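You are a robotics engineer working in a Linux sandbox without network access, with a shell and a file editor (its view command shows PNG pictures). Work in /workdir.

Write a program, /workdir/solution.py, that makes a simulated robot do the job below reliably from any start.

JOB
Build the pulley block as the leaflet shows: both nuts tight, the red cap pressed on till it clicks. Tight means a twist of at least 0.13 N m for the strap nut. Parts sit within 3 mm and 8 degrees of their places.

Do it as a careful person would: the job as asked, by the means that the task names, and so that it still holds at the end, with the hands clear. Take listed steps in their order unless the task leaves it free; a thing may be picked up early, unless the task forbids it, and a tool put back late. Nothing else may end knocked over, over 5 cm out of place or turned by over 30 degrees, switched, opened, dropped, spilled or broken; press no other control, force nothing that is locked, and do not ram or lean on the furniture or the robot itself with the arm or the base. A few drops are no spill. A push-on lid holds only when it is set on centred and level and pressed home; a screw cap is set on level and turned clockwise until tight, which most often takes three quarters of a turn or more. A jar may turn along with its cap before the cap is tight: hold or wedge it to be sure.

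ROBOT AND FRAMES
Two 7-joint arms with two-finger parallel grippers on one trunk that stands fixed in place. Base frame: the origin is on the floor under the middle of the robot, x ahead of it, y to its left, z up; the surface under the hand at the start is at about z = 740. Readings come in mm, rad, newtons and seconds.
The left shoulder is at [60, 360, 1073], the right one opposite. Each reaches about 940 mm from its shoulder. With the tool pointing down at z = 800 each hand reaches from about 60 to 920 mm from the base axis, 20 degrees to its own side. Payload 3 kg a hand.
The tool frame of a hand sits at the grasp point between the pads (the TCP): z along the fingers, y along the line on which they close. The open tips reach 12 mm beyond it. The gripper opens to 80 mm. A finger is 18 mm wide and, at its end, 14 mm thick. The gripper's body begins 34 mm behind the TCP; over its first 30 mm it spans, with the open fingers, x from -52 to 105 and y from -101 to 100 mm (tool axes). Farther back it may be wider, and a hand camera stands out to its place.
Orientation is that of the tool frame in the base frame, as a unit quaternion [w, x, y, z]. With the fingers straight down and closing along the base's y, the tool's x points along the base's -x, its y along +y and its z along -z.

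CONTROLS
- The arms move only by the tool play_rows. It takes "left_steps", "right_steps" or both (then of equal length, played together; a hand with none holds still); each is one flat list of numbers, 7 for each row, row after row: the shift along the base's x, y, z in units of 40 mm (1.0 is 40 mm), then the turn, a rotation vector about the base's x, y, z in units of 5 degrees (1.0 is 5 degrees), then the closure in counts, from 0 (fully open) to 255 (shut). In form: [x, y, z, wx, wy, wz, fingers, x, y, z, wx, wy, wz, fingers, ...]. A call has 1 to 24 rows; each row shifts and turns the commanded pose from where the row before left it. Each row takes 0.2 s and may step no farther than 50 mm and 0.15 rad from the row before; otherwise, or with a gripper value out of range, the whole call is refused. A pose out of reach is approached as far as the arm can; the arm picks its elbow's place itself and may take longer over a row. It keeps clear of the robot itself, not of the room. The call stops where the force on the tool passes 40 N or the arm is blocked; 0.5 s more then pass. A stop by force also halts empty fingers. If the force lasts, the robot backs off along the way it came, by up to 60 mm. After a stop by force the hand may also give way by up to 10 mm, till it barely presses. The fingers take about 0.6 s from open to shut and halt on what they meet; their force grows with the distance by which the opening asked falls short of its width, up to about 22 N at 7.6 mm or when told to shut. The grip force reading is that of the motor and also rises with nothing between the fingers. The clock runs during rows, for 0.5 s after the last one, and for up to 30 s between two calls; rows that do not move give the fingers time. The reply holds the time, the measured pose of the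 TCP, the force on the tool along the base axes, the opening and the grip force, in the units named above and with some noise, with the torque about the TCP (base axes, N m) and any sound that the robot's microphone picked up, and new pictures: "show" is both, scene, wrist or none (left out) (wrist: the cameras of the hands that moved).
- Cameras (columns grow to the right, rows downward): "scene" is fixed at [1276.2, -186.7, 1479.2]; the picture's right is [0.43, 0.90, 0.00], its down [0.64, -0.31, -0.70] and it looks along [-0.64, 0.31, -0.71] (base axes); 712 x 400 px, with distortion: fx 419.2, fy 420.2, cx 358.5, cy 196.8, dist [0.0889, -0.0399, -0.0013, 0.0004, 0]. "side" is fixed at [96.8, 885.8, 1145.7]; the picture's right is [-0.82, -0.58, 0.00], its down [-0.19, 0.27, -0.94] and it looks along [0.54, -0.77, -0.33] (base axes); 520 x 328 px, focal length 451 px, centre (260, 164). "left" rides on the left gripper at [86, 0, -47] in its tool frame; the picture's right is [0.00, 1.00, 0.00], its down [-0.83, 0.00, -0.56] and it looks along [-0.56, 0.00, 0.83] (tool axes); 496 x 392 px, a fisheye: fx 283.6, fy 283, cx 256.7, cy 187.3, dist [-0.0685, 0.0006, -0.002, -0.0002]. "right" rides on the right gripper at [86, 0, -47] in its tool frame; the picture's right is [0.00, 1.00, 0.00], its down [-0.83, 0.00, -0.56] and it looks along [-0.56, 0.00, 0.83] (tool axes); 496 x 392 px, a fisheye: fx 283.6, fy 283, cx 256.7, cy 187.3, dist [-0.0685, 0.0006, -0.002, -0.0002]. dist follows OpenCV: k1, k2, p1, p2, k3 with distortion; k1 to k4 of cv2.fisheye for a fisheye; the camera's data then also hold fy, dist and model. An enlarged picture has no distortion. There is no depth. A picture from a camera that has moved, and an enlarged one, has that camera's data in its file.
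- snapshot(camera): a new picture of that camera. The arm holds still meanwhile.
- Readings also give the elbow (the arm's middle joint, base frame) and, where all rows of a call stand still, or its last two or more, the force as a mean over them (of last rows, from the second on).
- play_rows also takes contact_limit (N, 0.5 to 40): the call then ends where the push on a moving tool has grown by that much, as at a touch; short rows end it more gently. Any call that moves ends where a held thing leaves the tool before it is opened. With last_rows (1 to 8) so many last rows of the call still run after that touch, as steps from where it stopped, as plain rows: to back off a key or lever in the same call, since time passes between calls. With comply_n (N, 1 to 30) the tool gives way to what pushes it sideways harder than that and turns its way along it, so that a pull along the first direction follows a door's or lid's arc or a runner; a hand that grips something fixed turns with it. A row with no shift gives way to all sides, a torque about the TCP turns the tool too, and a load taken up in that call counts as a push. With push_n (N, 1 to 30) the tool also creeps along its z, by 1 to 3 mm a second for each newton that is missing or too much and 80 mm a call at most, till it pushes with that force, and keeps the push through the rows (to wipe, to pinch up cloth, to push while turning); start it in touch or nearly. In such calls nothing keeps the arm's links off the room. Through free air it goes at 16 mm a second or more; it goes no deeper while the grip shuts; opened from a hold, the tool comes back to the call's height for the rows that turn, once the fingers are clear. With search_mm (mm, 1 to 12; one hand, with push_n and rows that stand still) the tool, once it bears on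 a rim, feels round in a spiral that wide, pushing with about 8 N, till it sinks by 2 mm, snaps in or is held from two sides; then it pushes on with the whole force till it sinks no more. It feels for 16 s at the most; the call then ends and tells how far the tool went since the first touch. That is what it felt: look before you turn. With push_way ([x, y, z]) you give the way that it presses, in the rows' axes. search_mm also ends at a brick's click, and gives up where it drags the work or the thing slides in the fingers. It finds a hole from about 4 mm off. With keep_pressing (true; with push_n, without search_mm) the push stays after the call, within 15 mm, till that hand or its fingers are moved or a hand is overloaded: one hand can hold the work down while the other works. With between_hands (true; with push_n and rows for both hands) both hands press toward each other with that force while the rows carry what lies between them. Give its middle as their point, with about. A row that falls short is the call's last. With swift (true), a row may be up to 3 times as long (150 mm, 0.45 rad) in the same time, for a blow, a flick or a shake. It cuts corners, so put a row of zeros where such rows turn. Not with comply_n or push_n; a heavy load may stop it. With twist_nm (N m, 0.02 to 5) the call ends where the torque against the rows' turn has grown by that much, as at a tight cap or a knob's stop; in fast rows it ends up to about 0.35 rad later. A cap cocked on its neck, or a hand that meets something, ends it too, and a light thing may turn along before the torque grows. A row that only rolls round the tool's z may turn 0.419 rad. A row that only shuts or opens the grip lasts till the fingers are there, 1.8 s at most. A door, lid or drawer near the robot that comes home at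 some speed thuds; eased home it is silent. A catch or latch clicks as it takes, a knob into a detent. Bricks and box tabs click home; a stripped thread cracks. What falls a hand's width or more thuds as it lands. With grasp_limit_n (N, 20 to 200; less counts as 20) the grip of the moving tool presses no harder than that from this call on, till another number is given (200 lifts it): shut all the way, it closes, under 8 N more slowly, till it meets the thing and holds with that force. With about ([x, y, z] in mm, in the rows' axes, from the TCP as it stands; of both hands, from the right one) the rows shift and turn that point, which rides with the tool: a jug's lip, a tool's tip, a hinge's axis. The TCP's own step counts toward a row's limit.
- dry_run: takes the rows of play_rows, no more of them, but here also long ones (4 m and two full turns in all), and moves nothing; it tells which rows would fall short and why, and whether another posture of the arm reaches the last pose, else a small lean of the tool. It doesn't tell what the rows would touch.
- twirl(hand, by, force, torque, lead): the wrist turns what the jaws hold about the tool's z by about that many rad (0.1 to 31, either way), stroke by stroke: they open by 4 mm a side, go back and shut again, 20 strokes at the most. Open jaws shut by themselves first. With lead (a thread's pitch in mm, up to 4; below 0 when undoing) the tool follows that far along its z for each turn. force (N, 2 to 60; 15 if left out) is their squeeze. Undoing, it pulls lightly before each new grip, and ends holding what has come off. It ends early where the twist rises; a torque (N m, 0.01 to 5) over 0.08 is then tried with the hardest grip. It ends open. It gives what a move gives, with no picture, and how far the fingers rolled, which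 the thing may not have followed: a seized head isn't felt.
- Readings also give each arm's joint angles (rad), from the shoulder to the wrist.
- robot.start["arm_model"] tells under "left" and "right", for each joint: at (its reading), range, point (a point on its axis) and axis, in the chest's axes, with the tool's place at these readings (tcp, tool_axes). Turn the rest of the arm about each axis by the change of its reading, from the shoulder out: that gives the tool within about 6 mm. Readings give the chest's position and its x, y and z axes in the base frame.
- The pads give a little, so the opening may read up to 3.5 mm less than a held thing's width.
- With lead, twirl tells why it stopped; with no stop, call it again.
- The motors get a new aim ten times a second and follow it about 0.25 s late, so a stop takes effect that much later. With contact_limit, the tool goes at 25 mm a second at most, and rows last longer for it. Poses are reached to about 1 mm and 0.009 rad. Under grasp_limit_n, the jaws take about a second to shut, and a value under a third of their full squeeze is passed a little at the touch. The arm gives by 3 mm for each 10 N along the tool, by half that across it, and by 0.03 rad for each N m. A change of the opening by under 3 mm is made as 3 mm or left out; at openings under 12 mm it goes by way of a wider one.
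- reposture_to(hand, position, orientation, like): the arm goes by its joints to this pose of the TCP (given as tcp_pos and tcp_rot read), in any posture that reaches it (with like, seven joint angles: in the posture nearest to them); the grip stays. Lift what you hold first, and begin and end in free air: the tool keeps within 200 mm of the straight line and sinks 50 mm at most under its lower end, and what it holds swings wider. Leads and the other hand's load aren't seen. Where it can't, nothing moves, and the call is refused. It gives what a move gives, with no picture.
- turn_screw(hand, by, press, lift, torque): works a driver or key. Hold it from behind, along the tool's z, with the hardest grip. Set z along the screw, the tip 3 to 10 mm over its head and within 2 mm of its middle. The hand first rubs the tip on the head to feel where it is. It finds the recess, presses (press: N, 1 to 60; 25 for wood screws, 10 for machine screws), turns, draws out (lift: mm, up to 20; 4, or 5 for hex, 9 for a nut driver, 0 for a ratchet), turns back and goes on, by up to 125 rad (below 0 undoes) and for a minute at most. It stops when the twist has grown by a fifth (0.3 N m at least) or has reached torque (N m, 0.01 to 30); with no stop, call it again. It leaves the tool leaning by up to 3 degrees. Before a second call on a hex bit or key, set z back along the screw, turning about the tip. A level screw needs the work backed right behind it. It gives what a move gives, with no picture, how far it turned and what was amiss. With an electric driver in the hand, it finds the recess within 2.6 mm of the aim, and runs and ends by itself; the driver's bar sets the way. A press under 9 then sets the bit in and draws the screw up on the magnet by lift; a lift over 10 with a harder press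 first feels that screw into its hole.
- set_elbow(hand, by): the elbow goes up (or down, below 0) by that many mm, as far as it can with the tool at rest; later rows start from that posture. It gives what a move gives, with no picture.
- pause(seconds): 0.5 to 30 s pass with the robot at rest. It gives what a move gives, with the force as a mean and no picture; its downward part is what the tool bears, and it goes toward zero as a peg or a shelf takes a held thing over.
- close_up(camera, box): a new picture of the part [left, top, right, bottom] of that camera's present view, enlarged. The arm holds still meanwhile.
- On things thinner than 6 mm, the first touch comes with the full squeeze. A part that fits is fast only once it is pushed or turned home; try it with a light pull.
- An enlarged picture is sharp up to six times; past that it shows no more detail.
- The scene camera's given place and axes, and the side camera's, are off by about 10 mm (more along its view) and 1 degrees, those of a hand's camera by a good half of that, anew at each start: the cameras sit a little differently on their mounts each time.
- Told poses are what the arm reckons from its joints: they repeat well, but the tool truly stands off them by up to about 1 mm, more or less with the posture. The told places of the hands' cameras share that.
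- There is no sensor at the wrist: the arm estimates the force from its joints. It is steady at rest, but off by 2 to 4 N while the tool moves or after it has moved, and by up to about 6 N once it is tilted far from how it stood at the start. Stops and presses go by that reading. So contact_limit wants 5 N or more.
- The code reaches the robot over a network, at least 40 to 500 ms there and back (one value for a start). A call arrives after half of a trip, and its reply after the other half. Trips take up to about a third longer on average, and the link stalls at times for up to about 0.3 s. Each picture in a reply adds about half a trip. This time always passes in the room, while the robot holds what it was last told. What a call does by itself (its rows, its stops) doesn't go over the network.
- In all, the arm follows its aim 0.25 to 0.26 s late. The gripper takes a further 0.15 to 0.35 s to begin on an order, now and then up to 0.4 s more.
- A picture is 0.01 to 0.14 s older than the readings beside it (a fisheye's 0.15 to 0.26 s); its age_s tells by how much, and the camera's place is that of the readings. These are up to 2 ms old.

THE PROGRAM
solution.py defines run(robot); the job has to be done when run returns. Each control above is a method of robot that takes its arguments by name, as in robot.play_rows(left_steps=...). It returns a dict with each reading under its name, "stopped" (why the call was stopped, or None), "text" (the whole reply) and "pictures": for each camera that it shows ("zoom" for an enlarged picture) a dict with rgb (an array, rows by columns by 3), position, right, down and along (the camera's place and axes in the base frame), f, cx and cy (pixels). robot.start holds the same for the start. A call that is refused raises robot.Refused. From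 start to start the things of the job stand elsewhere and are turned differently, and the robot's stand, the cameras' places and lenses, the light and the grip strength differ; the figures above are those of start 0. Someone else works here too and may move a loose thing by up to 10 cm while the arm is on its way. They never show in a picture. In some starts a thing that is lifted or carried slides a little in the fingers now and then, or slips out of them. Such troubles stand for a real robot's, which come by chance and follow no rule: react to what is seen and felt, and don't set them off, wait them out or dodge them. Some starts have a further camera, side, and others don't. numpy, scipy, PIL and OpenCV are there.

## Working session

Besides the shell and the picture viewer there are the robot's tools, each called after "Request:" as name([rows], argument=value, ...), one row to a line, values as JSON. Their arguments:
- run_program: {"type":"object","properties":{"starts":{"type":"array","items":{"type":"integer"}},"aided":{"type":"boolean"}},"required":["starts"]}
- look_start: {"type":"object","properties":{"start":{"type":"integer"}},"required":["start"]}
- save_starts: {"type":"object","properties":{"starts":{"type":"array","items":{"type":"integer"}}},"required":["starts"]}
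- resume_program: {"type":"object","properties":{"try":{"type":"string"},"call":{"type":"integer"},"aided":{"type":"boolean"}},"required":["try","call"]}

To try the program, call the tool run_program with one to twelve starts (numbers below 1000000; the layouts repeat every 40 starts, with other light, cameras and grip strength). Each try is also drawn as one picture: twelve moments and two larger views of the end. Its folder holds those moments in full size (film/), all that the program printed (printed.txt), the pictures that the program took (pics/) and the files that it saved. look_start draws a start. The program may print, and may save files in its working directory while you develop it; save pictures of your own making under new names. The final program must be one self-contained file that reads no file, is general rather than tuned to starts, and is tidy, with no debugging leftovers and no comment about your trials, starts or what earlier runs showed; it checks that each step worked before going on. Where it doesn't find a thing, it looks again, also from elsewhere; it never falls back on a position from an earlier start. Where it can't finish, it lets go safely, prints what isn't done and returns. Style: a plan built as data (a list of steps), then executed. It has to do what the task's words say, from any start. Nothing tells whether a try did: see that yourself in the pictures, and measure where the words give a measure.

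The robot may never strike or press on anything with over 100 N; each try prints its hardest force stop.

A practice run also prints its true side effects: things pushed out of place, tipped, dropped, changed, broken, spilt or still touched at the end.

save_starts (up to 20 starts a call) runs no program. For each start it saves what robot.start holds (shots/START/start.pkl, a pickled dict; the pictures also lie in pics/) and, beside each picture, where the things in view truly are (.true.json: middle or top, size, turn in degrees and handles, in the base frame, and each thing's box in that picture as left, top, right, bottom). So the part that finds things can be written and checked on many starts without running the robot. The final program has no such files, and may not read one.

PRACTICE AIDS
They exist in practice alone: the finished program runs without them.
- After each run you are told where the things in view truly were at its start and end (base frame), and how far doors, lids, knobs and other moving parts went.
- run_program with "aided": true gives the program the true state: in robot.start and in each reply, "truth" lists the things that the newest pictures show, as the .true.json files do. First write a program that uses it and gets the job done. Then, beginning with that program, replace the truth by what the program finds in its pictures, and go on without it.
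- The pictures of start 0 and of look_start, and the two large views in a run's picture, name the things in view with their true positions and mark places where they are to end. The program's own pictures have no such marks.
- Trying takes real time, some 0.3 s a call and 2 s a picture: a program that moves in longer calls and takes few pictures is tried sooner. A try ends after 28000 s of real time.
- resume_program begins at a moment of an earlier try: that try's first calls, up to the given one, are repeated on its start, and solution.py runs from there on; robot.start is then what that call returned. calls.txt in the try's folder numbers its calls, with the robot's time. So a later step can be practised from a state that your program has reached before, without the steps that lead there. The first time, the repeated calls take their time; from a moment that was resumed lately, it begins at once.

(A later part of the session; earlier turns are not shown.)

Request:
run_program(starts=[4,6,9,11,8,12,26,31,32,33,36])

```text
start 4: the program ran to its end; ended at 1114 s after 572 calls; force stops 0; side effects: none; picture: runs/027_start4/film.png
truly, at the start (base frame, mm): bronze bush middle [579.0, 67.0, 756.0], turned 155.0 degrees; white sheave middle [578.0, 287.0, 756.0], turned -113.0 degrees; black spacer middle [780.0, 238.0, 756.0], turned -110.0 degrees; black spacer middle [697.0, 349.0, 756.0], turned 1.0 degrees; teak cheek middle [610.0, -268.0, 760.0], turned -90.0 degrees; bronze bush middle [651.0, 178.0, 756.0], turned -25.0 degrees; white sheave middle [671.0, 240.0, 756.0], turned -62.0 degrees; small becket eye middle [633.0, 44.0, 755.0], turned -136.0 degrees; large head eye middle [705.0, -162.0, 755.0], turned -172.0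 degrees; teak cheek middle [715.0, -268.0, 760.0], turned -90.0 degrees; bronze bush middle [750.0, 149.0, 756.0], turned 150.0 degrees; white sheave middle [848.0, 367.0, 752.0], turned -135.0 degrees; black spacer middle [819.0, 262.0, 756.0], turned 90.0 degrees; black spacer middle [647.0, 412.0, 747.0], turned 130.0 degrees; teak cheek middle [820.0, -268.0, 760.0], turned -90.0 degrees; steel strap middle [825.0, 0.0, 759.0], turned -90.0 degrees
truly, at the end (base frame, mm): bronze bush middle [715.0, -2.0, 767.0], turned 163.0 degrees; white sheave middle [714.0, -1.0, 789.0], turned -129.0 degrees; black spacer middle [715.0, -45.0, 811.0], turned 122.0 degrees; black spacer middle [716.0, 43.0, 767.0], turned -30.0 degrees; teak cheek middle [715.0, -2.0, 778.0], turned -90.0 degrees; bronze bush middle [715.0, -1.0, 811.0], turned -24.0 degrees; white sheave middle [715.0, -1.0, 767.0], turned -81.0 degrees; small becket eye middle [716.0, 58.0, 789.0], turned 89.0 degrees; large head eye middle [715.0, -66.0, 789.0], turned -89.0 degrees; teak cheek middle [715.0, -1.0, 800.0], turned -91.0 degrees; bronze bush middle [715.0, -1.0, 789.0], turned 88.0 degrees; white sheave middle [716.0, -1.0, 811.0], turned -112.0 degrees; black spacer middle [716.0, 43.0, 811.0], turned 93.0 degrees; black spacer middle [715.0, -45.0, 767.0], turned 80.0 degrees; teak cheek middle [715.0, -1.0, 822.0], turned -91.0 degrees; steel strap middle [715.0, -1.0, 827.0], turned 89.0 degrees
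The pulley block is built.
at 19 cap calls 572 pics 160 cpu 186 real 2270 MB 187

start 6: the program ran to its end; ended at 1321 s after 697 calls; force stops 0; side effects: none; picture: runs/027_start6/film.png
truly, at the start (base frame, mm): bronze bush middle [559.0, 56.0, 756.0], turned 172.0 degrees; white sheave middle [761.0, 314.0, 756.0], turned -66.0 degrees; black spacer middle [786.0, 384.0, 756.0], turned 53.0 degrees; black spacer middle [850.0, 238.0, 756.0], turned -174.0 degrees; teak cheek middle [610.0, -218.0, 760.0], turned -90.0 degrees; bronze bush middle [540.0, 269.0, 747.0], turned -90.0 degrees; white sheave middle [724.0, 404.0, 755.0], turned -108.0 degrees; small becket eye middle [614.0, -53.0, 755.0], turned -99.0 degrees; large head eye middle [624.0, 35.0, 755.0], turned 124.0 degrees; teak cheek middle [715.0, -218.0, 760.0], turned -90.0 degrees; bronze bush middle [866.0, 273.0, 756.0], turned 31.0 degrees; white sheave middle [684.0, 296.0, 756.0], turned -89.0 degrees; black spacer middle [598.0, 449.0, 747.0], turned 96.0 degrees; black spacer middle [745.0, 238.0, 756.0], turned -124.0 degrees; teak cheek middle [820.0, -218.0, 760.0], turned -90.0 degrees; steel strap middle [825.0, 50.0, 759.0], turned -90.0 degrees
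truly, at the end (base frame, mm): bronze bush middle [715.0, 50.0, 767.0], turned 159.0 degrees; white sheave middle [715.0, 50.0, 767.0], turned -96.0 degrees; black spacer middle [715.0, 93.0, 767.0], turned 36.0 degrees; black spacer middle [716.0, 6.0, 811.0], turned 127.0 degrees; teak cheek middle [715.0, 50.0, 778.0], turned -89.0 degrees; bronze bush middle [715.0, 50.0, 811.0], turned 113.0 degrees; white sheave middle [715.0, 50.0, 811.0], turned -92.0 degrees; small becket eye middle [715.0, 109.0, 789.0], turned 91.0 degrees; large head eye middle [716.0, -15.0, 789.0], turned -89.0 degrees; teak cheek middle [716.0, 50.0, 800.0], turned -90.0 degrees; bronze bush middle [715.0, 50.0, 789.0], turned -86.0 degrees; white sheave middle [716.0, 50.0, 789.0], turned -119.0 degrees; black spacer middle [716.0, 6.0, 767.0], turned 44.0 degrees; black spacer middle [715.0, 93.0, 811.0], turned -151.0 degrees; teak cheek middle [716.0, 50.0, 822.0], turned -89.0 degrees; steel strap middle [716.0, 50.0, 827.0], turned -89.0 degrees
Stopped: the cap could not be fitted. Not done: press the cap, square the block in its jig.
at 19 cap calls 697 pics 177 cpu 249 real 2411 MB 189

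start 9: the program ran to its end; ended at 1047 s after 623 calls; force stops 0; side effects: none; picture: runs/027_start9/film.png
truly, at the start (base frame, mm): bronze bush middle [569.0, 100.0, 756.0], turned 77.0 degrees; white sheave middle [582.0, 343.0, 756.0], turned 26.0 degrees; black spacer middle [611.0, 281.0, 756.0], turned -154.0 degrees; black spacer middle [708.0, 333.0, 756.0], turned -23.0 degrees; teak cheek middle [560.0, -268.0, 760.0], turned -90.0 degrees; bronze bush middle [661.0, 154.0, 756.0], turned -36.0 degrees; white sheave middle [545.0, 221.0, 756.0], turned -55.0 degrees; small becket eye middle [819.0, -164.0, 755.0], turned -102.0 degrees; large head eye middle [695.0, -119.0, 755.0], turned -116.0 degrees; teak cheek middle [665.0, -268.0, 760.0], turned -90.0 degrees; bronze bush middle [640.0, 96.0, 756.0], turned -123.0 degrees; white sheave middle [772.0, 353.0, 756.0], turned -146.0 degrees; black spacer middle [676.0, 408.0, 747.0], turned -117.0 degrees; black spacer middle [757.0, 228.0, 756.0], turned 11.0 degrees; teak cheek middle [770.0, -268.0, 760.0], turned -90.0 degrees; steel strap middle [775.0, 0.0, 759.0], turned -90.0 degrees
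truly, at the end (base frame, mm): bronze bush middle [665.0, 0.0, 767.0], turned 83.0 degrees; white sheave middle [666.0, 0.0, 789.0], turned -4.0 degrees; black spacer middle [666.0, -43.0, 811.0], turned -168.0 degrees; black spacer middle [666.0, 44.0, 767.0], turned -70.0 degrees; teak cheek middle [665.0, 0.0, 778.0], turned -90.0 degrees; bronze bush middle [665.0, 0.0, 789.0], turned -52.0 degrees; white sheave middle [666.0, 0.0, 767.0], turned -71.0 degrees; small becket eye middle [665.0, 59.0, 789.0], turned 89.0 degrees; large head eye middle [666.0, -65.0, 789.0], turned -89.0 degrees; teak cheek middle [665.0, 1.0, 800.0], turned -90.0 degrees; bronze bush middle [665.0, 0.0, 811.0], turned -122.0 degrees; white sheave middle [666.0, 0.0, 811.0], turned -130.0 degrees; black spacer middle [665.0, 44.0, 811.0], turned -144.0 degrees; black spacer middle [665.0, -44.0, 767.0], turned -13.0 degrees; teak cheek middle [666.0, 0.0, 822.0], turned -90.0 degrees; steel strap middle [666.0, 0.0, 827.0], turned -90.0 degrees
The pulley block is built.
at 19 cap calls 623 pics 190 cpu 199 real 2069 MB 187

start 11: the program ran to its end; ended at 1046 s after 596 calls; force stops 0; side effects: none; picture: runs/027_start11/film.png
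truly, at the start (base frame, mm): bronze bush middle [737.0, 201.0, 756.0], turned 6.0 degrees; white sheave middle [665.0, 390.0, 756.0], turned -90.0 degrees; black spacer middle [621.0, 334.0, 756.0], turned 87.0 degrees; black spacer middle [775.0, 291.0, 756.0], turned 119.0 degrees; teak cheek middle [660.0, -168.0, 760.0], turned -90.0 degrees; bronze bush middle [648.0, 247.0, 756.0], turned -54.0 degrees; white sheave middle [737.0, 497.0, 747.0], turned -70.0 degrees; small becket eye middle [699.0, -68.0, 755.0], turned 162.0 degrees; large head eye middle [642.0, 91.0, 755.0], turned 90.0 degrees; teak cheek middle [765.0, -168.0, 760.0], turned -90.0 degrees; bronze bush middle [887.0, 203.0, 756.0], turned 95.0 degrees; white sheave middle [771.0, 364.0, 756.0], turned -46.0 degrees; black spacer middle [839.0, 420.0, 756.0], turned 72.0 degrees; black spacer middle [845.0, 475.0, 747.0], turned -14.0 degrees; teak cheek middle [870.0, -168.0, 760.0], turned -90.0 degrees; steel strap middle [875.0, 100.0, 759.0], turned -90.0 degrees
truly, at the end (base frame, mm): bronze bush middle [766.0, 102.0, 789.0], turned 22.0 degrees; white sheave middle [766.0, 102.0, 789.0], turned -105.0 degrees; black spacer middle [767.0, 146.0, 767.0], turned 68.0 degrees; black spacer middle [767.0, 145.0, 811.0], turned 12.0 degrees; teak cheek middle [766.0, 102.0, 778.0], turned -91.0 degrees; bronze bush middle [766.0, 102.0, 767.0], turned -69.0 degrees; white sheave middle [766.0, 101.0, 811.0], turned -83.0 degrees; small becket eye middle [767.0, 161.0, 789.0], turned 88.0 degrees; large head eye middle [766.0, 36.0, 789.0], turned -89.0 degrees; teak cheek middle [766.0, 101.0, 800.0], turned -91.0 degrees; bronze bush middle [766.0, 101.0, 811.0], turned -59.0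 degrees; white sheave middle [766.0, 101.0, 767.0], turned -61.0 degrees; black spacer middle [766.0, 58.0, 767.0], turned 7.0 degrees; black spacer middle [766.0, 58.0, 811.0], turned 16.0 degrees; teak cheek middle [766.0, 101.0, 822.0], turned -91.0 degrees; steel strap middle [766.0, 101.0, 827.0], turned -91.0 degrees
The pulley block is built.
at 19 cap calls 596 pics 162 cpu 135 real 2099 MB 190

start 8: the program ran to its end; ended at 1018 s after 575 calls; force stops 0; side effects: none; picture: runs/027_start8/film.png
truly, at the start (base frame, mm): bronze bush middle [480.0, 139.0, 756.0], turned -122.0 degrees; white sheave middle [544.0, 322.0, 756.0], turned 148.0 degrees; black spacer middle [633.0, 315.0, 756.0], turned -29.0 degrees; black spacer middle [494.0, 260.0, 756.0], turned 90.0 degrees; teak cheek middle [510.0, -218.0, 760.0], turned -90.0 degrees; bronze bush middle [472.0, -18.0, 756.0], turned 168.0 degrees; white sheave middle [469.0, 460.0, 747.0], turned 19.0 degrees; small becket eye middle [487.0, 40.0, 755.0], turned 28.0 degrees; large head eye middle [657.0, -53.0, 755.0], turned -164.0 degrees; teak cheek middle [615.0, -218.0, 760.0], turned -90.0 degrees; bronze bush middle [548.0, 166.0, 756.0], turned -123.0 degrees; white sheave middle [672.0, 426.0, 752.0], turned -63.0 degrees; black spacer middle [612.0, 234.0, 756.0], turned -173.0 degrees; black spacer middle [752.0, 448.0, 747.0], turned -79.0 degrees; teak cheek middle [720.0, -218.0, 760.0], turned -90.0 degrees; steel strap middle [725.0, 50.0, 759.0], turned -90.0 degrees
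truly, at the end (base frame, mm): bronze bush middle [614.0, 52.0, 767.0], turned -121.0 degrees; white sheave middle [615.0, 52.0, 789.0], turned 117.0 degrees; black spacer middle [615.0, 8.0, 767.0], turned -58.0 degrees; black spacer middle [614.0, 95.0, 767.0], turned 76.0 degrees; teak cheek middle [615.0, 52.0, 778.0], turned -90.0 degrees; bronze bush middle [615.0, 52.0, 789.0], turned -163.0 degrees; white sheave middle [614.0, 52.0, 767.0], turned -28.0 degrees; small becket eye middle [615.0, 111.0, 789.0], turned 90.0 degrees; large head eye middle [614.0, -13.0, 789.0], turned -92.0 degrees; teak cheek middle [615.0, 52.0, 800.0], turned -90.0 degrees; bronze bush middle [615.0, 52.0, 811.0], turned 113.0 degrees; white sheave middle [614.0, 52.0, 811.0], turned -49.0 degrees; black spacer middle [614.0, 8.0, 811.0], turned 127.0 degrees; black spacer middle [615.0, 95.0, 811.0], turned -108.0 degrees; teak cheek middle [615.0, 52.0, 822.0], turned -90.0 degrees; steel strap middle [614.0, 52.0, 827.0], turned -90.0 degrees
The pulley block is built.
at 19 cap calls 575 pics 159 cpu 129 real 1989 MB 195

start 12: the program ran to its end; ended at 241 s after 117 calls; force stops 0; side effects: none; picture: runs/027_start12/film.png
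truly, at the start (base frame, mm): bronze bush middle [737.0, 184.0, 756.0], turned 76.0 degrees; white sheave middle [647.0, 339.0, 756.0], turned -5.0 degrees; black spacer middle [711.0, 464.0, 747.0], turned -47.0 degrees; black spacer middle [583.0, 321.0, 756.0], turned -135.0 degrees; teak cheek middle [610.0, -218.0, 760.0], turned -90.0 degrees; bronze bush middle [638.0, 179.0, 756.0], turned 35.0 degrees; white sheave middle [741.0, 313.0, 756.0], turned -134.0 degrees; small becket eye middle [579.0, -20.0, 755.0], turned -150.0 degrees; large head eye middle [623.0, -93.0, 756.0], turned 6.0 degrees; teak cheek middle [715.0, -218.0, 760.0], turned -90.0 degrees; bronze bush middle [690.0, 143.0, 756.0], turned -2.0 degrees; white sheave middle [825.0, 409.0, 754.0], turned -47.0 degrees; black spacer middle [591.0, 280.0, 756.0], turned 172.0 degrees; black spacer middle [817.0, 337.0, 756.0], turned -116.0 degrees; teak cheek middle [820.0, -218.0, 760.0], turned -90.0 degrees; steel strap middle [825.0, 50.0, 759.0], turned -90.0 degrees
truly, at the end (base frame, mm): bronze bush middle [715.0, 51.0, 767.0], turned 82.0 degrees; white sheave middle [715.0, 49.0, 776.0], turned -31.0 degrees; black spacer middle [711.0, 464.0, 747.0], turned -47.0 degrees; black spacer middle [583.0, 321.0, 756.0], turned -135.0 degrees; teak cheek middle [610.0, -218.0, 760.0], turned -90.0 degrees; bronze bush middle [638.0, 179.0, 756.0], turned 35.0 degrees; white sheave middle [741.0, 313.0, 756.0], turned -134.0 degrees; small becket eye middle [579.0, -20.0, 755.0], turned -150.0 degrees; large head eye middle [623.0, -93.0, 756.0], turned 6.0 degrees; teak cheek middle [715.0, -218.0, 760.0], turned -90.0 degrees; bronze bush middle [690.0, 143.0, 756.0], turned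 -2.0 degrees; white sheave middle [825.0, 409.0, 754.0], turned -47.0 degrees; black spacer middle [591.0, 280.0, 756.0], turned 172.0 degrees; black spacer middle [817.0, 337.0, 756.0], turned -116.0 degrees; teak cheek middle [820.0, -218.0, 760.0], turned -90.0 degrees; steel strap middle [625.0, 49.0, 751.0], turned -60.0 degrees
Stopped: the sheave sits wrong and cannot be reached. Not done: thread the sheave, thread the spacer, thread the spacer, thread the cheek, thread the bush, thread the sheave, thread the small eye, thread the large eye, thread the cheek, thread the bush, thread the sheave, thread the spacer, thread the spacer, thread the cheek, thread the strap, screw the nut, screw the nut, thread the washer, press the cap, square the block in its jig.
at 1 sheave calls 117 pics 46 cpu 101 real 690 MB 188

start 26: the program ran to its end; ended at 983 s after 583 calls; force stops 0; side effects: none; picture: runs/027_start26/film.png
truly, at the start (base frame, mm): bronze bush middle [473.0, 1.0, 756.0], turned -113.0 degrees; white sheave middle [538.0, 468.0, 747.0], turned 53.0 degrees; black spacer middle [549.0, 281.0, 756.0], turned 89.0 degrees; black spacer middle [474.0, 424.0, 748.0], turned -180.0 degrees; teak cheek middle [510.0, -218.0, 760.0], turned -90.0 degrees; bronze bush middle [457.0, 287.0, 756.0], turned 169.0 degrees; white sheave middle [613.0, 318.0, 756.0], turned 79.0 degrees; small becket eye middle [516.0, 104.0, 755.0], turned -116.0 degrees; large head eye middle [532.0, -63.0, 755.0], turned 105.0 degrees; teak cheek middle [615.0, -218.0, 760.0], turned -90.0 degrees; bronze bush middle [648.0, 149.0, 756.0], turned 171.0 degrees; white sheave middle [734.0, 297.0, 756.0], turned 174.0 degrees; black spacer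 middle [677.0, 452.0, 747.0], turned 117.0 degrees; black spacer middle [646.0, 421.0, 748.0], turned 9.0 degrees; teak cheek middle [720.0, -218.0, 760.0], turned -90.0 degrees; steel strap middle [725.0, 50.0, 759.0], turned -90.0 degrees
truly, at the end (base frame, mm): bronze bush middle [615.0, 49.0, 767.0], turned -98.0 degrees; white sheave middle [615.0, 49.0, 811.0], turned 55.0 degrees; black spacer middle [614.0, 94.0, 767.0], turned 75.0 degrees; black spacer middle [616.0, 5.0, 811.0], turned -156.0 degrees; teak cheek middle [615.0, 50.0, 778.0], turned -89.0 degrees; bronze bush middle [614.0, 49.0, 789.0], turned 153.0 degrees; white sheave middle [615.0, 49.0, 767.0], turned 49.0 degrees; small becket eye middle [613.0, 108.0, 789.0], turned 91.0 degrees; large head eye middle [616.0, -16.0, 789.0], turned -89.0 degrees; teak cheek middle [614.0, 49.0, 800.0], turned -89.0 degrees; bronze bush middle [615.0, 49.0, 811.0], turned 158.0 degrees; white sheave middle [615.0, 49.0, 789.0], turned 146.0 degrees; black spacer middle [616.0, 6.0, 767.0], turned 58.0 degrees; black spacer middle [614.0, 93.0, 811.0], turned -7.0 degrees; teak cheek middle [615.0, 50.0, 822.0], turned -88.0 degrees; steel strap middle [615.0, 50.0, 827.0], turned -88.0 degrees
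The pulley block is built.
at 19 cap calls 583 pics 158 cpu 168 real 2206 MB 197

start 31: the program ran to its end; ended at 897 s after 547 calls; force stops 0; side effects: none; picture: runs/027_start31/film.png
truly, at the start (base frame, mm): bronze bush middle [712.0, 195.0, 756.0], turned 59.0 degrees; white sheave middle [521.0, 373.0, 756.0], turned -118.0 degrees; black spacer middle [628.0, 392.0, 756.0], turned 120.0 degrees; black spacer middle [674.0, 282.0, 756.0], turned 72.0 degrees; teak cheek middle [560.0, -218.0, 760.0], turned -90.0 degrees; bronze bush middle [506.0, 221.0, 756.0], turned -15.0 degrees; white sheave middle [665.0, 340.0, 756.0], turned -90.0 degrees; small becket eye middle [578.0, -3.0, 755.0], turned -162.0 degrees; large head eye middle [725.0, -68.0, 755.0], turned 88.0 degrees; teak cheek middle [665.0, -218.0, 760.0], turned -90.0 degrees; bronze bush middle [510.0, 80.0, 756.0], turned -70.0 degrees; white sheave middle [747.0, 360.0, 756.0], turned -67.0 degrees; black spacer middle [587.0, 236.0, 756.0], turned 33.0 degrees; black spacer middle [580.0, 467.0, 747.0], turned -176.0 degrees; teak cheek middle [770.0, -218.0, 760.0], turned -90.0 degrees; steel strap middle [775.0, 50.0, 759.0], turned -90.0 degrees
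truly, at the end (base frame, mm): bronze bush middle [665.0, 50.0, 811.0], turned 59.0 degrees; white sheave middle [665.0, 51.0, 789.0], turned -149.0 degrees; black spacer middle [665.0, 6.0, 767.0], turned 89.0 degrees; black spacer middle [666.0, 6.0, 811.0], turned 39.0 degrees; teak cheek middle [665.0, 50.0, 778.0], turned -90.0 degrees; bronze bush middle [665.0, 50.0, 767.0], turned -45.0 degrees; white sheave middle [666.0, 50.0, 811.0], turned -120.0 degrees; small becket eye middle [665.0, 110.0, 789.0], turned 90.0 degrees; large head eye middle [665.0, -15.0, 789.0], turned -90.0 degrees; teak cheek middle [666.0, 50.0, 800.0], turned -90.0 degrees; bronze bush middle [665.0, 50.0, 789.0], turned -54.0 degrees; white sheave middle [665.0, 50.0, 767.0], turned -97.0 degrees; black spacer middle [666.0, 94.0, 767.0], turned 17.0 degrees; black spacer middle [666.0, 94.0, 811.0], turned 138.0 degrees; teak cheek middle [665.0, 50.0, 822.0], turned -90.0 degrees; steel strap middle [665.0, 50.0, 827.0], turned -90.0 degrees
The pulley block is built.
at 19 cap calls 547 pics 146 cpu 130 real 1870 MB 195

start 32: the program ran to its end; ended at 336 s after 180 calls; force stops 0; side effects: none; picture: runs/027_start32/film.png
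truly, at the start (base frame, mm): bronze bush middle [582.0, 191.0, 756.0], turned 145.0 degrees; white sheave middle [576.0, 369.0, 756.0], turned -156.0 degrees; black spacer middle [724.0, 417.0, 748.0], turned -1.0 degrees; black spacer middle [621.0, 233.0, 756.0], turned 133.0 degrees; teak cheek middle [610.0, -218.0, 760.0], turned -90.0 degrees; bronze bush middle [630.0, 190.0, 756.0], turned -152.0 degrees; white sheave middle [702.0, 295.0, 756.0], turned 53.0 degrees; small becket eye middle [634.0, 48.0, 755.0], turned -94.0 degrees; large head eye middle [597.0, -41.0, 755.0], turned -20.0 degrees; teak cheek middle [715.0, -218.0, 760.0], turned -90.0 degrees; bronze bush middle [712.0, 206.0, 756.0], turned 32.0 degrees; white sheave middle [791.0, 289.0, 756.0], turned -88.0 degrees; black spacer middle [851.0, 397.0, 756.0], turned 18.0 degrees; black spacer middle [815.0, 421.0, 748.0], turned 174.0 degrees; teak cheek middle [820.0, -218.0, 760.0], turned -90.0 degrees; steel strap middle [825.0, 50.0, 759.0], turned -90.0 degrees
truly, at the end (base frame, mm): bronze bush middle [704.0, 62.0, 767.0], turned 158.0 degrees; white sheave middle [626.0, 291.0, 756.0], turned -161.0 degrees; black spacer middle [724.0, 417.0, 748.0], turned -1.0 degrees; black spacer middle [621.0, 233.0, 756.0], turned 133.0 degrees; teak cheek middle [610.0, -218.0, 760.0], turned -90.0 degrees; bronze bush middle [630.0, 190.0, 756.0], turned -152.0 degrees; white sheave middle [702.0, 295.0, 756.0], turned 53.0 degrees; small becket eye middle [634.0, 48.0, 755.0], turned -94.0 degrees; large head eye middle [597.0, -41.0, 755.0], turned -20.0 degrees; teak cheek middle [715.0, -218.0, 760.0], turned -90.0 degrees; bronze bush middle [715.0, 50.0, 767.0], turned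 14.0 degrees; white sheave middle [716.0, 49.0, 779.0], turned -123.0 degrees; black spacer middle [851.0, 397.0, 756.0], turned 18.0 degrees; black spacer middle [815.0, 421.0, 748.0], turned 174.0 degrees; teak cheek middle [820.0, -218.0, 760.0], turned -90.0 degrees; steel strap middle [624.0, -117.0, 751.0], turned 0.0 degrees
Stopped: the sheave sits wrong and cannot be reached. Not done: thread the sheave, thread the spacer, thread the spacer, thread the cheek, thread the bush, thread the sheave, thread the small eye, thread the large eye, thread the cheek, thread the bush, thread the sheave, thread the spacer, thread the spacer, thread the cheek, thread the strap, screw the nut, screw the nut, thread the washer, press the cap, square the block in its jig.
at 1 sheave calls 180 pics 64 cpu 125 real 843 MB 188

start 33: the program ran to its end; ended at 931 s after 534 calls; force stops 0; side effects: none; picture: runs/027_start33/film.png
truly, at the start (base frame, mm): bronze bush middle [635.0, 110.0, 756.0], turned -133.0 degrees; white sheave middle [479.0, 296.0, 756.0], turned -66.0 degrees; black spacer middle [586.0, 183.0, 756.0], turned 15.0 degrees; black spacer middle [729.0, 341.0, 756.0], turned -17.0 degrees; teak cheek middle [510.0, -268.0, 760.0], turned -90.0 degrees; bronze bush middle [722.0, 122.0, 756.0], turned 33.0 degrees; white sheave middle [666.0, 347.0, 756.0], turned 100.0 degrees; small becket eye middle [480.0, 6.0, 755.0], turned -173.0 degrees; large head eye middle [555.0, -141.0, 756.0], turned 60.0 degrees; teak cheek middle [615.0, -268.0, 760.0], turned -90.0 degrees; bronze bush middle [687.0, 137.0, 756.0], turned -57.0 degrees; white sheave middle [690.0, 265.0, 756.0], turned -14.0 degrees; black spacer middle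 [599.0, 365.0, 748.0], turned 1.0 degrees; black spacer middle [561.0, 253.0, 756.0], turned 85.0 degrees; teak cheek middle [720.0, -268.0, 760.0], turned -90.0 degrees; steel strap middle [725.0, 0.0, 759.0], turned -90.0 degrees
truly, at the end (base frame, mm): bronze bush middle [615.0, 0.0, 811.0], turned -64.0 degrees; white sheave middle [614.0, 0.0, 789.0], turned -96.0 degrees; black spacer middle [614.0, 44.0, 811.0], turned -4.0 degrees; black spacer middle [613.0, 44.0, 767.0], turned -58.0 degrees; teak cheek middle [614.0, 0.0, 778.0], turned -89.0 degrees; bronze bush middle [614.0, 0.0, 789.0], turned -53.0 degrees; white sheave middle [615.0, -1.0, 767.0], turned 68.0 degrees; small becket eye middle [614.0, 59.0, 789.0], turned 90.0 degrees; large head eye middle [616.0, -65.0, 789.0], turned -89.0 degrees; teak cheek middle [614.0, 0.0, 800.0], turned -89.0 degrees; bronze bush middle [614.0, -1.0, 767.0], turned -74.0 degrees; white sheave middle [615.0, 0.0, 811.0], turned -29.0 degrees; black spacer middle [616.0, -44.0, 811.0], turned -6.0 degrees; black spacer middle [615.0, -44.0, 767.0], turned 73.0 degrees; teak cheek middle [615.0, 0.0, 822.0], turned -89.0 degrees; steel strap middle [615.0, 0.0, 827.0], turned -89.0 degrees
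The pulley block is built.
at 19 cap calls 534 pics 144 cpu 159 real 2050 MB 195

start 36: the program ran to its end; ended at 1213 s after 698 calls; force stops 0; side effects: none; picture: runs/027_start36/film.png
truly, at the start (base frame, mm): bronze bush middle [817.0, 217.0, 756.0], turned -96.0 degrees; white sheave middle [527.0, 362.0, 756.0], turned -179.0 degrees; black spacer middle [535.0, 460.0, 748.0], turned 170.0 degrees; black spacer middle [760.0, 385.0, 756.0], turned 76.0 degrees; teak cheek middle [560.0, -168.0, 760.0], turned -90.0 degrees; bronze bush middle [629.0, 273.0, 756.0], turned -112.0 degrees; white sheave middle [639.0, 397.0, 756.0], turned -99.0 degrees; small becket eye middle [524.0, 40.0, 755.0], turned 155.0 degrees; large head eye middle [823.0, 133.0, 755.0], turned 89.0 degrees; teak cheek middle [665.0, -168.0, 760.0], turned -90.0 degrees; bronze bush middle [717.0, 215.0, 756.0], turned -157.0 degrees; white sheave middle [743.0, 459.0, 754.0], turned -26.0 degrees; black spacer middle [586.0, 515.0, 747.0], turned -31.0 degrees; black spacer middle [784.0, 294.0, 756.0], turned 165.0 degrees; teak cheek middle [770.0, -168.0, 760.0], turned -90.0 degrees; steel strap middle [775.0, 100.0, 759.0], turned -90.0 degrees
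truly, at the end (base frame, mm): bronze bush middle [667.0, 101.0, 789.0], turned -138.0 degrees; white sheave middle [667.0, 101.0, 767.0], turned 145.0 degrees; black spacer middle [667.0, 57.0, 811.0], turned -38.0 degrees; black spacer middle [667.0, 57.0, 767.0], turned 47.0 degrees; teak cheek middle [667.0, 101.0, 778.0], turned -90.0 degrees; bronze bush middle [667.0, 101.0, 767.0], turned -122.0 degrees; white sheave middle [667.0, 100.0, 789.0], turned -129.0 degrees; small becket eye middle [667.0, 160.0, 789.0], turned 90.0 degrees; large head eye middle [666.0, 36.0, 789.0], turned -91.0 degrees; teak cheek middle [667.0, 101.0, 800.0], turned -90.0 degrees; bronze bush middle [667.0, 101.0, 811.0], turned 98.0 degrees; white sheave middle [667.0, 101.0, 811.0], turned -12.0 degrees; black spacer middle [667.0, 144.0, 767.0], turned -61.0 degrees; black spacer middle [667.0, 144.0, 811.0], turned 135.0 degrees; teak cheek middle [667.0, 101.0, 822.0], turned -90.0 degrees; steel strap middle [667.0, 101.0, 827.0], turned -90.0 degrees
Stopped: the cap does not sit right. Not done: press the cap, square the block in its jig.
at 19 cap calls 698 pics 162 cpu 166 real 4380 MB 185
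```

```bash
cd /workdir/runs && sed -n '/STEP 1 /,$p' 027_start12/trace.txt | cut -c1-200; echo ------; sed -n '/STEP 0 /,$p' 027_start32/trace.txt | grep -v " seen " | cut -c1-200
```

```text
  98  200.5 STEP 1 sheave cpu 99 real 636
 100  204.4      fit examine sheave pic 41 sup 0.84 d [0.6 0.0 0.3] rot [0.1 0.2 -0.3]
 103  209.4      fit there sheave pic 42 sup 0.81 d [-0.3 -0.0 0.3] rot [0.1 0.2 -0.0]
 104  212.3     play_rows l {'contact_limit': 7.0} tcp [647.0 339.4 762.4] F [0.5 1.1 -0.3] w 65.2    
 105  214.2      shut to 54.1
 105  214.2   take sheave l (646 339 763 y-45 p0 r0)->(714 50 812 y-75 p0 r0) drop 40 cost 4 sh 1.2 st 509 w 54.1 g 42 
 107  218.4      fit load sheave pic 43 sup 0.72 d [0.2 0.1 0.8] rot [26.2 6.9 -0.4]
 108  218.4      fit pins PINS pic 44 sup 0.55 d [-0.3 0.1 0.0] rot [0.1 0.1 6.2]
 108  218.4      base [714.3 50.2 748.6] 90.0
 111  226.3     play_rows l {'contact_limit': 7.0} tcp [714.8 50.2 812.1] F [0.3 0.1 -0.1] w 54.1    
 111  226.3   bring True bottom 50.7 lat [0.3 0.4]
 114  231.4      fit inspect sheave pic 45 sup 0.76 d [0.4 -0.4 10.5] rot [13.3 2.3 -0.2]
 116  236.0      fit inspect sheave pic 46 sup 0.81 d [0.5 -0.8 10.3] rot [13.3 2.5 -0.7]
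 116  236.0   SEAT sheave [0.8 -0.2 10.5] tilt 13.5 yaw -1.1
 116  236.0   LEAD HOME sheave
------
  69   96.5 STEP 0 bush cpu 98 real 528
  71  130.2      fit examine strap pic 34 sup 0.75 d [0.0 1.4 1.8] rot [0.7 -0.5 -0.5]
  74  135.0      fit there strap pic 35 sup 0.72 d [-0.6 2.3 0.1] rot [0.4 -0.6 -0.1]
  78  140.3     play_rows l {'contact_limit': 7.0} tcp [824.8 94.2 765.2] F [-0.1 -0.7 0.9] w 31.1    
  79  141.5      shut to 21.7
  79  141.5   take strap l (825 93 765 y-89 p18 r0)->(579 -115 765 y0 p18 r0) drop 7 cost 51 RELAY sh 1.0 st 713 w 21.7 g 22 
  81  148.2     play_rows l {'contact_limit': 7.0} tcp [579.5 -116.4 764.7] F [-0.6 0.2 -1.8] w 21.7    
  85  159.4      fit examine bush pic 36 sup 0.85 d [0.7 -0.4 1.0] rot [-0.4 0.1 2.4]
  88  163.4      fit there bush pic 37 sup 0.81 d [-0.0 -0.6 0.4] rot [-0.3 0.2 0.0]
  92  168.6     play_rows r {'contact_limit': 7.0} tcp [582.4 191.0 763.0] F [0.8 0.0 1.0] w 25.4    
  93  169.8      shut to 15.2
  93  169.8   take bush r (582 190 763 y90 p0 r0)->(714 49 812 y75 p0 r0) drop 39 cost 4 sh 1.2 st 679 w 15.2 g 22 
  94  173.0     play_rows r {} tcp [714.3 50.0 898.4] F [1.3 0.2 -0.2] w 0.0 STOP:stopped in row 14 (right hand): the held thing left the tool; the commanded pose is now the measured one HEARD:thud  
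  94  173.0 LOST in check_hold [714 50 892]
  96  177.2      fit inspect bush pic 38 sup 0.17 d [-1.2 2.9 1.9] rot [0.9 -1.1 -0.5]
  98  182.7      fit inspect bush pic 39 sup 0.18 d [-2.5 0.6 27.4] rot [-1.7 2.3 0.5]
 100  188.5      fit inspect bush pic 40 sup 0.21 d [-0.8 -0.5 -2.6] rot [0.1 -3.8 -0.5]
 100  188.5 LOST in inspect [715 49 767]
 103  196.6 survey done; missing {'bush': 1} cpu 107
 118  229.8 survey done; missing {} cpu 116
 121  241.4      fit examine bush pic 48 sup 0.75 d [0.1 0.1 1.5] rot [0.4 0.1 1.3]
 124  244.7      fit there bush pic 49 sup 0.85 d [-1.5 0.4 0.6] rot [0.3 0.0 0.3]
 125  247.0     play_rows l {'contact_limit': 7.0} tcp [712.4 204.8 763.3] F [-0.7 -0.4 0.6] w 24.7    
 126  248.1      shut to 15.3
 126  248.1   take bush l (712 205 763 y-59 p0 r0)->(714 49 812 y-74 p0 r0) drop 39 cost 4 sh 1.2 st 592 w 15.3 g 22 
 128  251.3      fit load bush pic 50 sup 0.83 d [-0.7 0.8 0.4] rot [26.5 6.3 0.2]
 129  251.3      fit pins PINS pic 51 sup 0.60 d [-0.2 0.6 0.0] rot [0.0 0.0 6.0]
 129  251.3      base [714.6 49.8 749.0] 90.0
 132  258.0     play_rows l {'contact_limit': 7.0} tcp [715.8 49.4 812.9] F [-1.0 -0.8 0.0] w 15.3    
 132  258.0   bring True bottom 49.7 lat [0.4 0.6]
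 135  262.6      fit inspect bush pic 52 sup 0.63 d [0.1 0.6 0.8] rot [-0.3 0.0 0.2]
 135  262.6   SEAT bush [0.5 -0.1 0.8] tilt 0.3 yaw 0.2
 135  262.6 STEP 1 sheave cpu 118 real 739
 137  266.4      fit examine sheave pic 53 sup 0.78 d [0.8 0.1 0.6] rot [0.2 0.1 0.1]
 140  269.9      fit there sheave pic 54 sup 0.76 d [-0.0 -0.3 0.5] rot [0.2 0.1 -0.1]
 144  275.1     play_rows l {'contact_limit': 7.0} tcp [575.9 368.5 763.1] F [-1.3 0.0 0.6] w 65.4    
 145  276.8      shut to 54.5
 145  276.8   take sheave l (575 368 763 y-45 p0 r0)->(714 49 813 y-74 p0 r0) drop 40 cost 4 sh 1.2 st 440 w 54.5 g 22 
 146  279.3     play_rows l {} tcp [653.3 248.1 807.0] F [-0.4 0.6 0.0] w 0.0 STOP:stopped in row 9 (left hand): the held thing left the tool; the commanded pose is now the measured one   
 146  279.3 LOST in check_hold [653 248 800]
 148  281.9 survey done; missing {} cpu 121
 150  287.4      fit examine sheave pic 56 sup 0.77 d [0.1 0.1 -0.1] rot [0.1 0.0 -0.2]
 153  290.9      fit there sheave pic 57 sup 0.73 d [0.1 -0.3 0.6] rot [0.1 0.2 0.0]
 154  293.1     play_rows l {'contact_limit': 7.0} tcp [790.4 288.9 763.3] F [-0.2 -0.2 0.4] w 65.1    
 155  294.8      shut to 53.7
 155  294.8   take sheave l (790 289 762 y-45 p0 r0)->(714 49 813 y-74 p0 r0) drop 40 cost 4 sh 1.2 st 654 w 53.7 g 22 
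 156  296.3     play_rows l {} tcp [787.1 248.0 800.0] F [-1.1 -0.2 0.0] w 25.6 STOP:stopped in row 5 (left hand): the held thing left the tool; the commanded pose is now the measured one   
 156  296.3 LOST in check_hold [788 248 793]
 158  298.7 survey done; missing {} cpu 123
 160  302.4      fit examine sheave pic 59 sup 0.75 d [-0.3 -0.4 0.8] rot [0.1 0.1 -0.3]
 163  306.3      fit there sheave pic 60 sup 0.75 d [-0.2 -0.1 0.3] rot [0.1 0.2 0.0]
 167  311.6     play_rows l {'contact_limit': 7.0} tcp [790.1 287.8 763.2] F [-1.2 -0.3 0.1] w 65.4    
 168  313.3      shut to 53.8
 168  313.3   take sheave l (790 287 763 y-45 p0 r0)->(714 49 813 y-74 p0 r0) drop 40 cost 4 sh 1.2 st 654 w 53.8 g 22 
 170  316.8      fit load sheave pic 61 sup 0.66 d [-0.3 -0.1 0.4] rot [26.2 6.6 0.0]
 171  316.8      fit pins PINS pic 62 sup 0.53 d [-0.1 -0.0 0.3] rot [0.1 0.1 6.1]
 171  316.8      base [714.5 49.9 749.3] 90.1
 174  323.3     play_rows l {'contact_limit': 7.0} tcp [715.4 50.5 814.0] F [-0.1 0.1 -0.8] w 53.7    
 174  323.3   bring True bottom 51.0 lat [0.5 0.4]
 177  327.9      fit inspect sheave pic 63 sup 0.37 d [0.6 -1.1 12.8] rot [1.1 1.3 0.5]
 179  331.9      fit inspect sheave pic 64 sup 0.60 d [0.4 -1.3 13.2] rot [10.3 9.2 0.2]
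 179  331.9   SEAT sheave [-0.1 0.8 13.4] tilt 13.8 yaw -0.6
 179  331.9   LEAD HOME sheave
```

```bash
cd /workdir/runs && sed -n '/STEP 19 /,$p' 027_start6/trace.txt | cut -c1-170 | grep -v "play_rows" | head -40; echo ------; sed -n '/STEP 18 /,$p' 027_start36/trace.txt | grep -v " seen " | cut -c1-170 | head -60
```

```text
 527  960.8 STEP 19 cap cpu 169 real 1973
 531  972.8      fit examine cap pic 145 sup 0.52 d [0.5 -0.3 0.8] rot [-0.2 -2.7 -0.6]
 531  972.8      fit examine cap pic 145 sup 0.45 d [-2.3 0.4 -4.0] rot [-1.7 -2.8 0.9]
 531  972.8      fit examine cap pic 145 sup 0.63 d [-0.5 -0.1 2.9] rot [-36.9 2.7 173.9]
 531  972.8      fit examine cap pic 145 sup 0.54 d [1.1 -0.1 -1.3] rot [-0.5 4.8 2.0]
 534  978.0      fit there cap pic 146 sup 0.50 d [0.3 -0.1 1.2] rot [0.3 0.2 0.0]
 538  984.2      shut to 18.1
 538  984.2   take cap r (899 -114 755 y174 p-37 r0)->(639 -39 765 y-180 p-11 r0) drop 0 cost 89 RELAY sh 0.9 st 714 w 18.1 g 22 
 544 1002.9      fit examine cap pic 147 sup 0.56 d [-1.5 -0.2 0.8] rot [-0.3 -7.5 -2.9]
 544 1002.9      fit examine cap pic 147 sup 0.66 d [0.4 -0.0 2.0] rot [0.4 4.7 -0.6]
 544 1002.9      fit examine cap pic 147 sup 0.59 d [-3.5 -0.1 1.9] rot [40.5 -1.0 -175.3]
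 544 1002.9      fit examine cap pic 147 sup 0.28 d [1.4 0.2 -1.7] rot [-0.7 -0.3 1.8]
 547 1006.7      fit there cap pic 148 sup 0.33 d [2.2 -0.2 0.4] rot [-0.3 0.7 -0.2]
 552 1014.3      shut to 17.8
 552 1014.3   take cap r (632 -39 765 y-1 p26 r0)->(715 50 849 y75 p0 r0) drop 0 cost 5 sh 1.0 st 520 w 17.8 g 22 
 554 1018.1      fit load cap pic 149 sup 0.32 d [-0.0 -0.3 -4.8] rot [-16.7 3.3 -0.2]
 554 1018.1      fit load cap pic 149 sup 0.18 d [0.5 -0.9 -2.6] rot [0.2 0.6 0.0]
 556 1020.4      fit load cap pic 150 sup 0.38 d [-0.0 -0.5 -4.6] rot [-15.8 1.5 -0.5]
 556 1020.4      fit load cap pic 150 sup 0.16 d [-0.0 -0.5 -2.9] rot [0.6 -0.3 -0.0]
 558 1023.1      fit load cap pic 151 sup 0.37 d [-0.1 -0.2 4.2] rot [-52.2 14.1 0.3]
 558 1023.1      fit load cap pic 151 sup 0.19 d [0.2 -1.0 -3.4] rot [-2.7 1.8 -0.2]
 558 1023.1   bring False bottom 135.4 lat [-58.6 15.4]
 558 1023.1   SET ASIDE cap
 564 1039.7      fit examine cap pic 152 sup 0.52 d [3.2 -5.4 -1.7] rot [0.4 -1.1 0.9]
 564 1039.7      fit examine cap pic 152 sup 0.52 d [-2.2 3.9 3.6] rot [-0.9 0.9 -1.9]
 564 1039.7      fit examine cap pic 152 sup 0.64 d [0.3 0.1 2.2] rot [-26.8 18.6 123.5]
 564 1039.7      fit examine cap pic 152 sup 0.30 d [-0.2 0.3 0.9] rot [-1.3 -0.6 -1.3]
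 567 1044.0      fit there cap pic 153 sup 0.33 d [0.2 -2.2 -2.0] rot [0.8 0.1 -0.4]
 571 1050.2      shut to 18.4
 571 1050.2   take cap l (593 113 765 y-61 p26 r0)->(715 50 849 y-74 p0 r0) drop -0 cost 4 sh 1.0 st 458 w 18.4 g 22 
 573 1053.4      fit load cap pic 154 sup 0.42 d [0.3 -0.2 3.9] rot [51.2 14.8 -0.1]
 573 1053.4      fit load cap pic 154 sup 0.25 d [0.4 -0.4 3.7] rot [1.2 -4.4 -1.0]
 574 1053.4      fit pins PINS pic 155 sup 0.45 d [0.2 0.1 -0.2] rot [-0.0 -0.0 0.4]
 574 1053.4      base [715.2 50.5 748.8] 91.0
 574 1053.4   bring False bottom 140.2 lat [-1.5 2.9]
 574 1053.4   SET ASIDE cap
 580 1070.6      fit examine cap pic 156 sup 0.54 d [0.2 2.2 0.2] rot [-1.9 1.2 7.6]
 580 1070.6      fit examine cap pic 156 sup 0.60 d [-1.9 -1.8 0.9] rot [2.2 -1.4 -3.5]
 583 1077.0      fit there cap pic 157 sup 0.62 d [-0.4 -0.4 1.0] rot [-0.2 -0.2 0.9]
 588 1084.5      shut to 18.4
------
 527  975.3 STEP 18 washer cpu 159 real 1896
 529  978.8      fit examine washer pic 150 sup 0.79 d [0.4 0.9 0.4] rot [0.2 0.2 1.6]
 532  983.0      fit there washer pic 151 sup 0.85 d [0.2 -0.4 0.6] rot [0.3 0.1 0.2]
 533  985.7     play_rows l {'contact_limit': 7.0} tcp [515.3 277.0 762.1] F [1.5 -1.6 -0.2] w 33.6    
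 534  987.0      shut to 22.4
 534  987.0   take washer l (515 277 762 y-59 p0 r0)->(664 98 842 y-61 p0 r0) drop 0 cost 2 sh 0.8 st 389 w 22.4 g 42 
 536  990.6      fit load washer pic 152 sup 0.83 d [-1.0 1.8 0.6] rot [24.0 13.4 0.1]
 537  990.6      fit pins PINS pic 153 sup 0.37 d [0.3 -1.0 0.7] rot [-0.1 0.0 0.1]
 537  990.6      base [665.0 97.7 749.4] 89.0
 540  997.2     play_rows l {'contact_limit': 7.0} tcp [665.4 97.7 843.3] F [-1.1 2.6 2.5] w 22.4    
 540  997.2   bring True bottom 81.8 lat [0.1 0.3]
 543 1000.9      fit inspect washer pic 154 sup 0.77 d [0.3 -0.5 -0.4] rot [0.4 3.0 -0.0]
 543 1000.9   SEAT washer [-0.4 -0.2 -0.4] tilt 3.1 yaw -0.0
 543 1000.9 STEP 19 cap cpu 161 real 1971
 546 1009.6      fit examine cap pic 155 sup 0.70 d [0.7 0.4 0.5] rot [-0.5 0.1 1.1]
 546 1009.6      fit examine cap pic 155 sup 0.29 d [-0.1 -0.3 -1.8] rot [1.6 -0.5 1.5]
 549 1013.4      fit there cap pic 156 sup 0.69 d [-0.4 -0.6 0.5] rot [-0.5 0.3 -0.1]
 553 1019.6     play_rows r {'contact_limit': 7.0} tcp [730.8 -65.2 763.5] F [1.2 1.9 2.2] w 29.7    
 554 1021.0      shut to 17.8
 554 1021.0   take cap r (731 -65 763 y75 p0 r0)->(664 97 849 y89 p0 r0) drop 0 cost 0 sh 1.0 st 653 w 17.8 g 42 
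 556 1024.4      fit load cap pic 157 sup 0.59 d [-0.8 -0.8 0.7] rot [-27.5 0.2 -0.1]
 556 1024.4      fit load cap pic 157 sup 0.25 d [-0.0 0.0 -2.5] rot [-0.3 0.1 -0.0]
 557 1024.4      fit pins PINS pic 158 sup 0.33 d [-0.2 1.3 -0.5] rot [-0.0 0.0 0.6]
 557 1024.4      base [664.8 99.0 748.8] 89.6
 563 1034.2     play_rows r {'contact_limit': 7.0} tcp [665.3 99.0 849.2] F [-0.5 0.0 4.6] w 17.8  HEARD:snap  
 563 1034.2   bring True bottom 86.7 lat [0.0 -0.7]
 564 1035.4     play_rows r {} tcp [665.3 99.1 849.2] F [-1.2 -2.0 7.4] w 17.8    
 565 1036.6     play_rows r {} tcp [665.4 99.2 849.2] F [-2.5 -2.3 11.3] w 17.8    
 566 1037.8     play_rows r {} tcp [665.6 99.3 849.2] F [-4.2 -3.5 14.4] w 17.8    
 567 1038.9     play_rows r {} tcp [665.4 99.3 849.2] F [-2.6 -2.4 17.0] w 17.8    
 568 1040.0     play_rows r {} tcp [665.5 99.4 849.2] F [-3.5 -3.4 20.3] w 17.8    
 569 1041.2     play_rows r {} tcp [665.4 99.5 849.1] F [-2.7 -2.5 22.4] w 17.8    
 570 1042.4     play_rows r {} tcp [665.4 99.5 849.1] F [-3.4 -3.1 24.3] w 17.8    
 571 1043.6     play_rows r {} tcp [665.6 99.6 849.2] F [-5.1 -2.7 27.2] w 17.8    
 572 1044.8     play_rows r {} tcp [665.5 99.7 849.1] F [-4.4 -2.4 29.2] w 17.8    
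 573 1045.9     play_rows r {} tcp [665.6 99.8 848.9] F [-5.4 -3.2 32.0] w 17.8    
 574 1047.1     play_rows r {} tcp [665.8 100.0 847.8] F [-3.7 -2.2 33.1] w 17.8    
 575 1048.2     play_rows r {} tcp [666.0 100.0 848.0] F [-2.5 -0.6 3.3] w 17.8    
 576 1049.6     play_rows r {} tcp [665.8 100.0 847.9] F [-0.6 0.9 2.7] w 27.6    
 577 1050.9     play_rows r {} tcp [664.7 99.7 884.1] F [0.0 0.7 0.9] w 27.6    
 578 1052.1     play_rows r {} tcp [664.6 99.8 884.0] F [-0.1 0.7 0.9] w 0.0    
 578 1052.1      shut to 0.0
 579 1054.7     play_rows r {'contact_limit': 7.0} tcp [664.9 100.0 862.0] F [0.4 -0.3 1.8] w 0.0 STOP:stopped in row 8 (right hand): the force on the tool changed by as 
 580 1055.8     play_rows r {} tcp [665.1 100.0 862.0] F [0.1 -0.7 4.5] w 0.0    
 581 1057.0     play_rows r {} tcp [665.4 100.0 862.0] F [-1.2 -1.9 7.9] w 0.0    
 582 1058.1     play_rows r {} tcp [665.2 100.0 861.9] F [-1.3 -1.8 10.1] w 0.0    
 583 1059.3     play_rows r {} tcp [665.3 100.1 861.8] F [-1.8 -2.4 13.4] w 0.0    
 584 1060.4     play_rows r {} tcp [665.3 100.1 861.8] F [-2.3 -2.9 17.0] w 0.0    
 585 1061.6     play_rows r {} tcp [665.4 100.2 861.8] F [-3.4 -3.7 19.8] w 0.0    
 586 1063.0     play_rows r {} tcp [665.3 100.2 861.8] F [-3.3 -2.2 21.6] w 0.0    
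 587 1064.2     play_rows r {} tcp [665.3 100.2 861.7] F [-3.9 -2.9 24.7] w 0.0    
 588 1065.3     play_rows r {} tcp [665.2 100.2 861.7] F [-3.0 -2.5 27.1] w 0.0    
 589 1066.5     play_rows r {} tcp [665.2 100.3 861.7] F [-3.9 -3.4 30.0] w 0.0    
 590 1067.6     play_rows r {} tcp [665.1 100.3 861.7] F [-3.2 -3.1 32.9] w 0.0    
 591 1068.8     play_rows r {} tcp [665.2 100.3 861.6] F [-4.4 -3.9 36.1] w 0.0    
 592 1070.0     play_rows r {} tcp [665.1 100.3 862.1] F [0.5 0.0 2.9] w 0.0    
 594 1072.0      fit inspect cap pic 159 sup 0.70 d [0.4 1.4 0.8] rot [-0.3 0.5 -0.6]
 594 1072.0      fit inspect cap pic 159 sup 0.46 d [0.0 -0.0 -2.2] rot [0.1 -0.1 -0.9]
 594 1072.0   SEAT cap [1.4 -0.3 0.8] tilt 0.5 yaw -0.6
 594 1072.0   LEAD HOME cap
```

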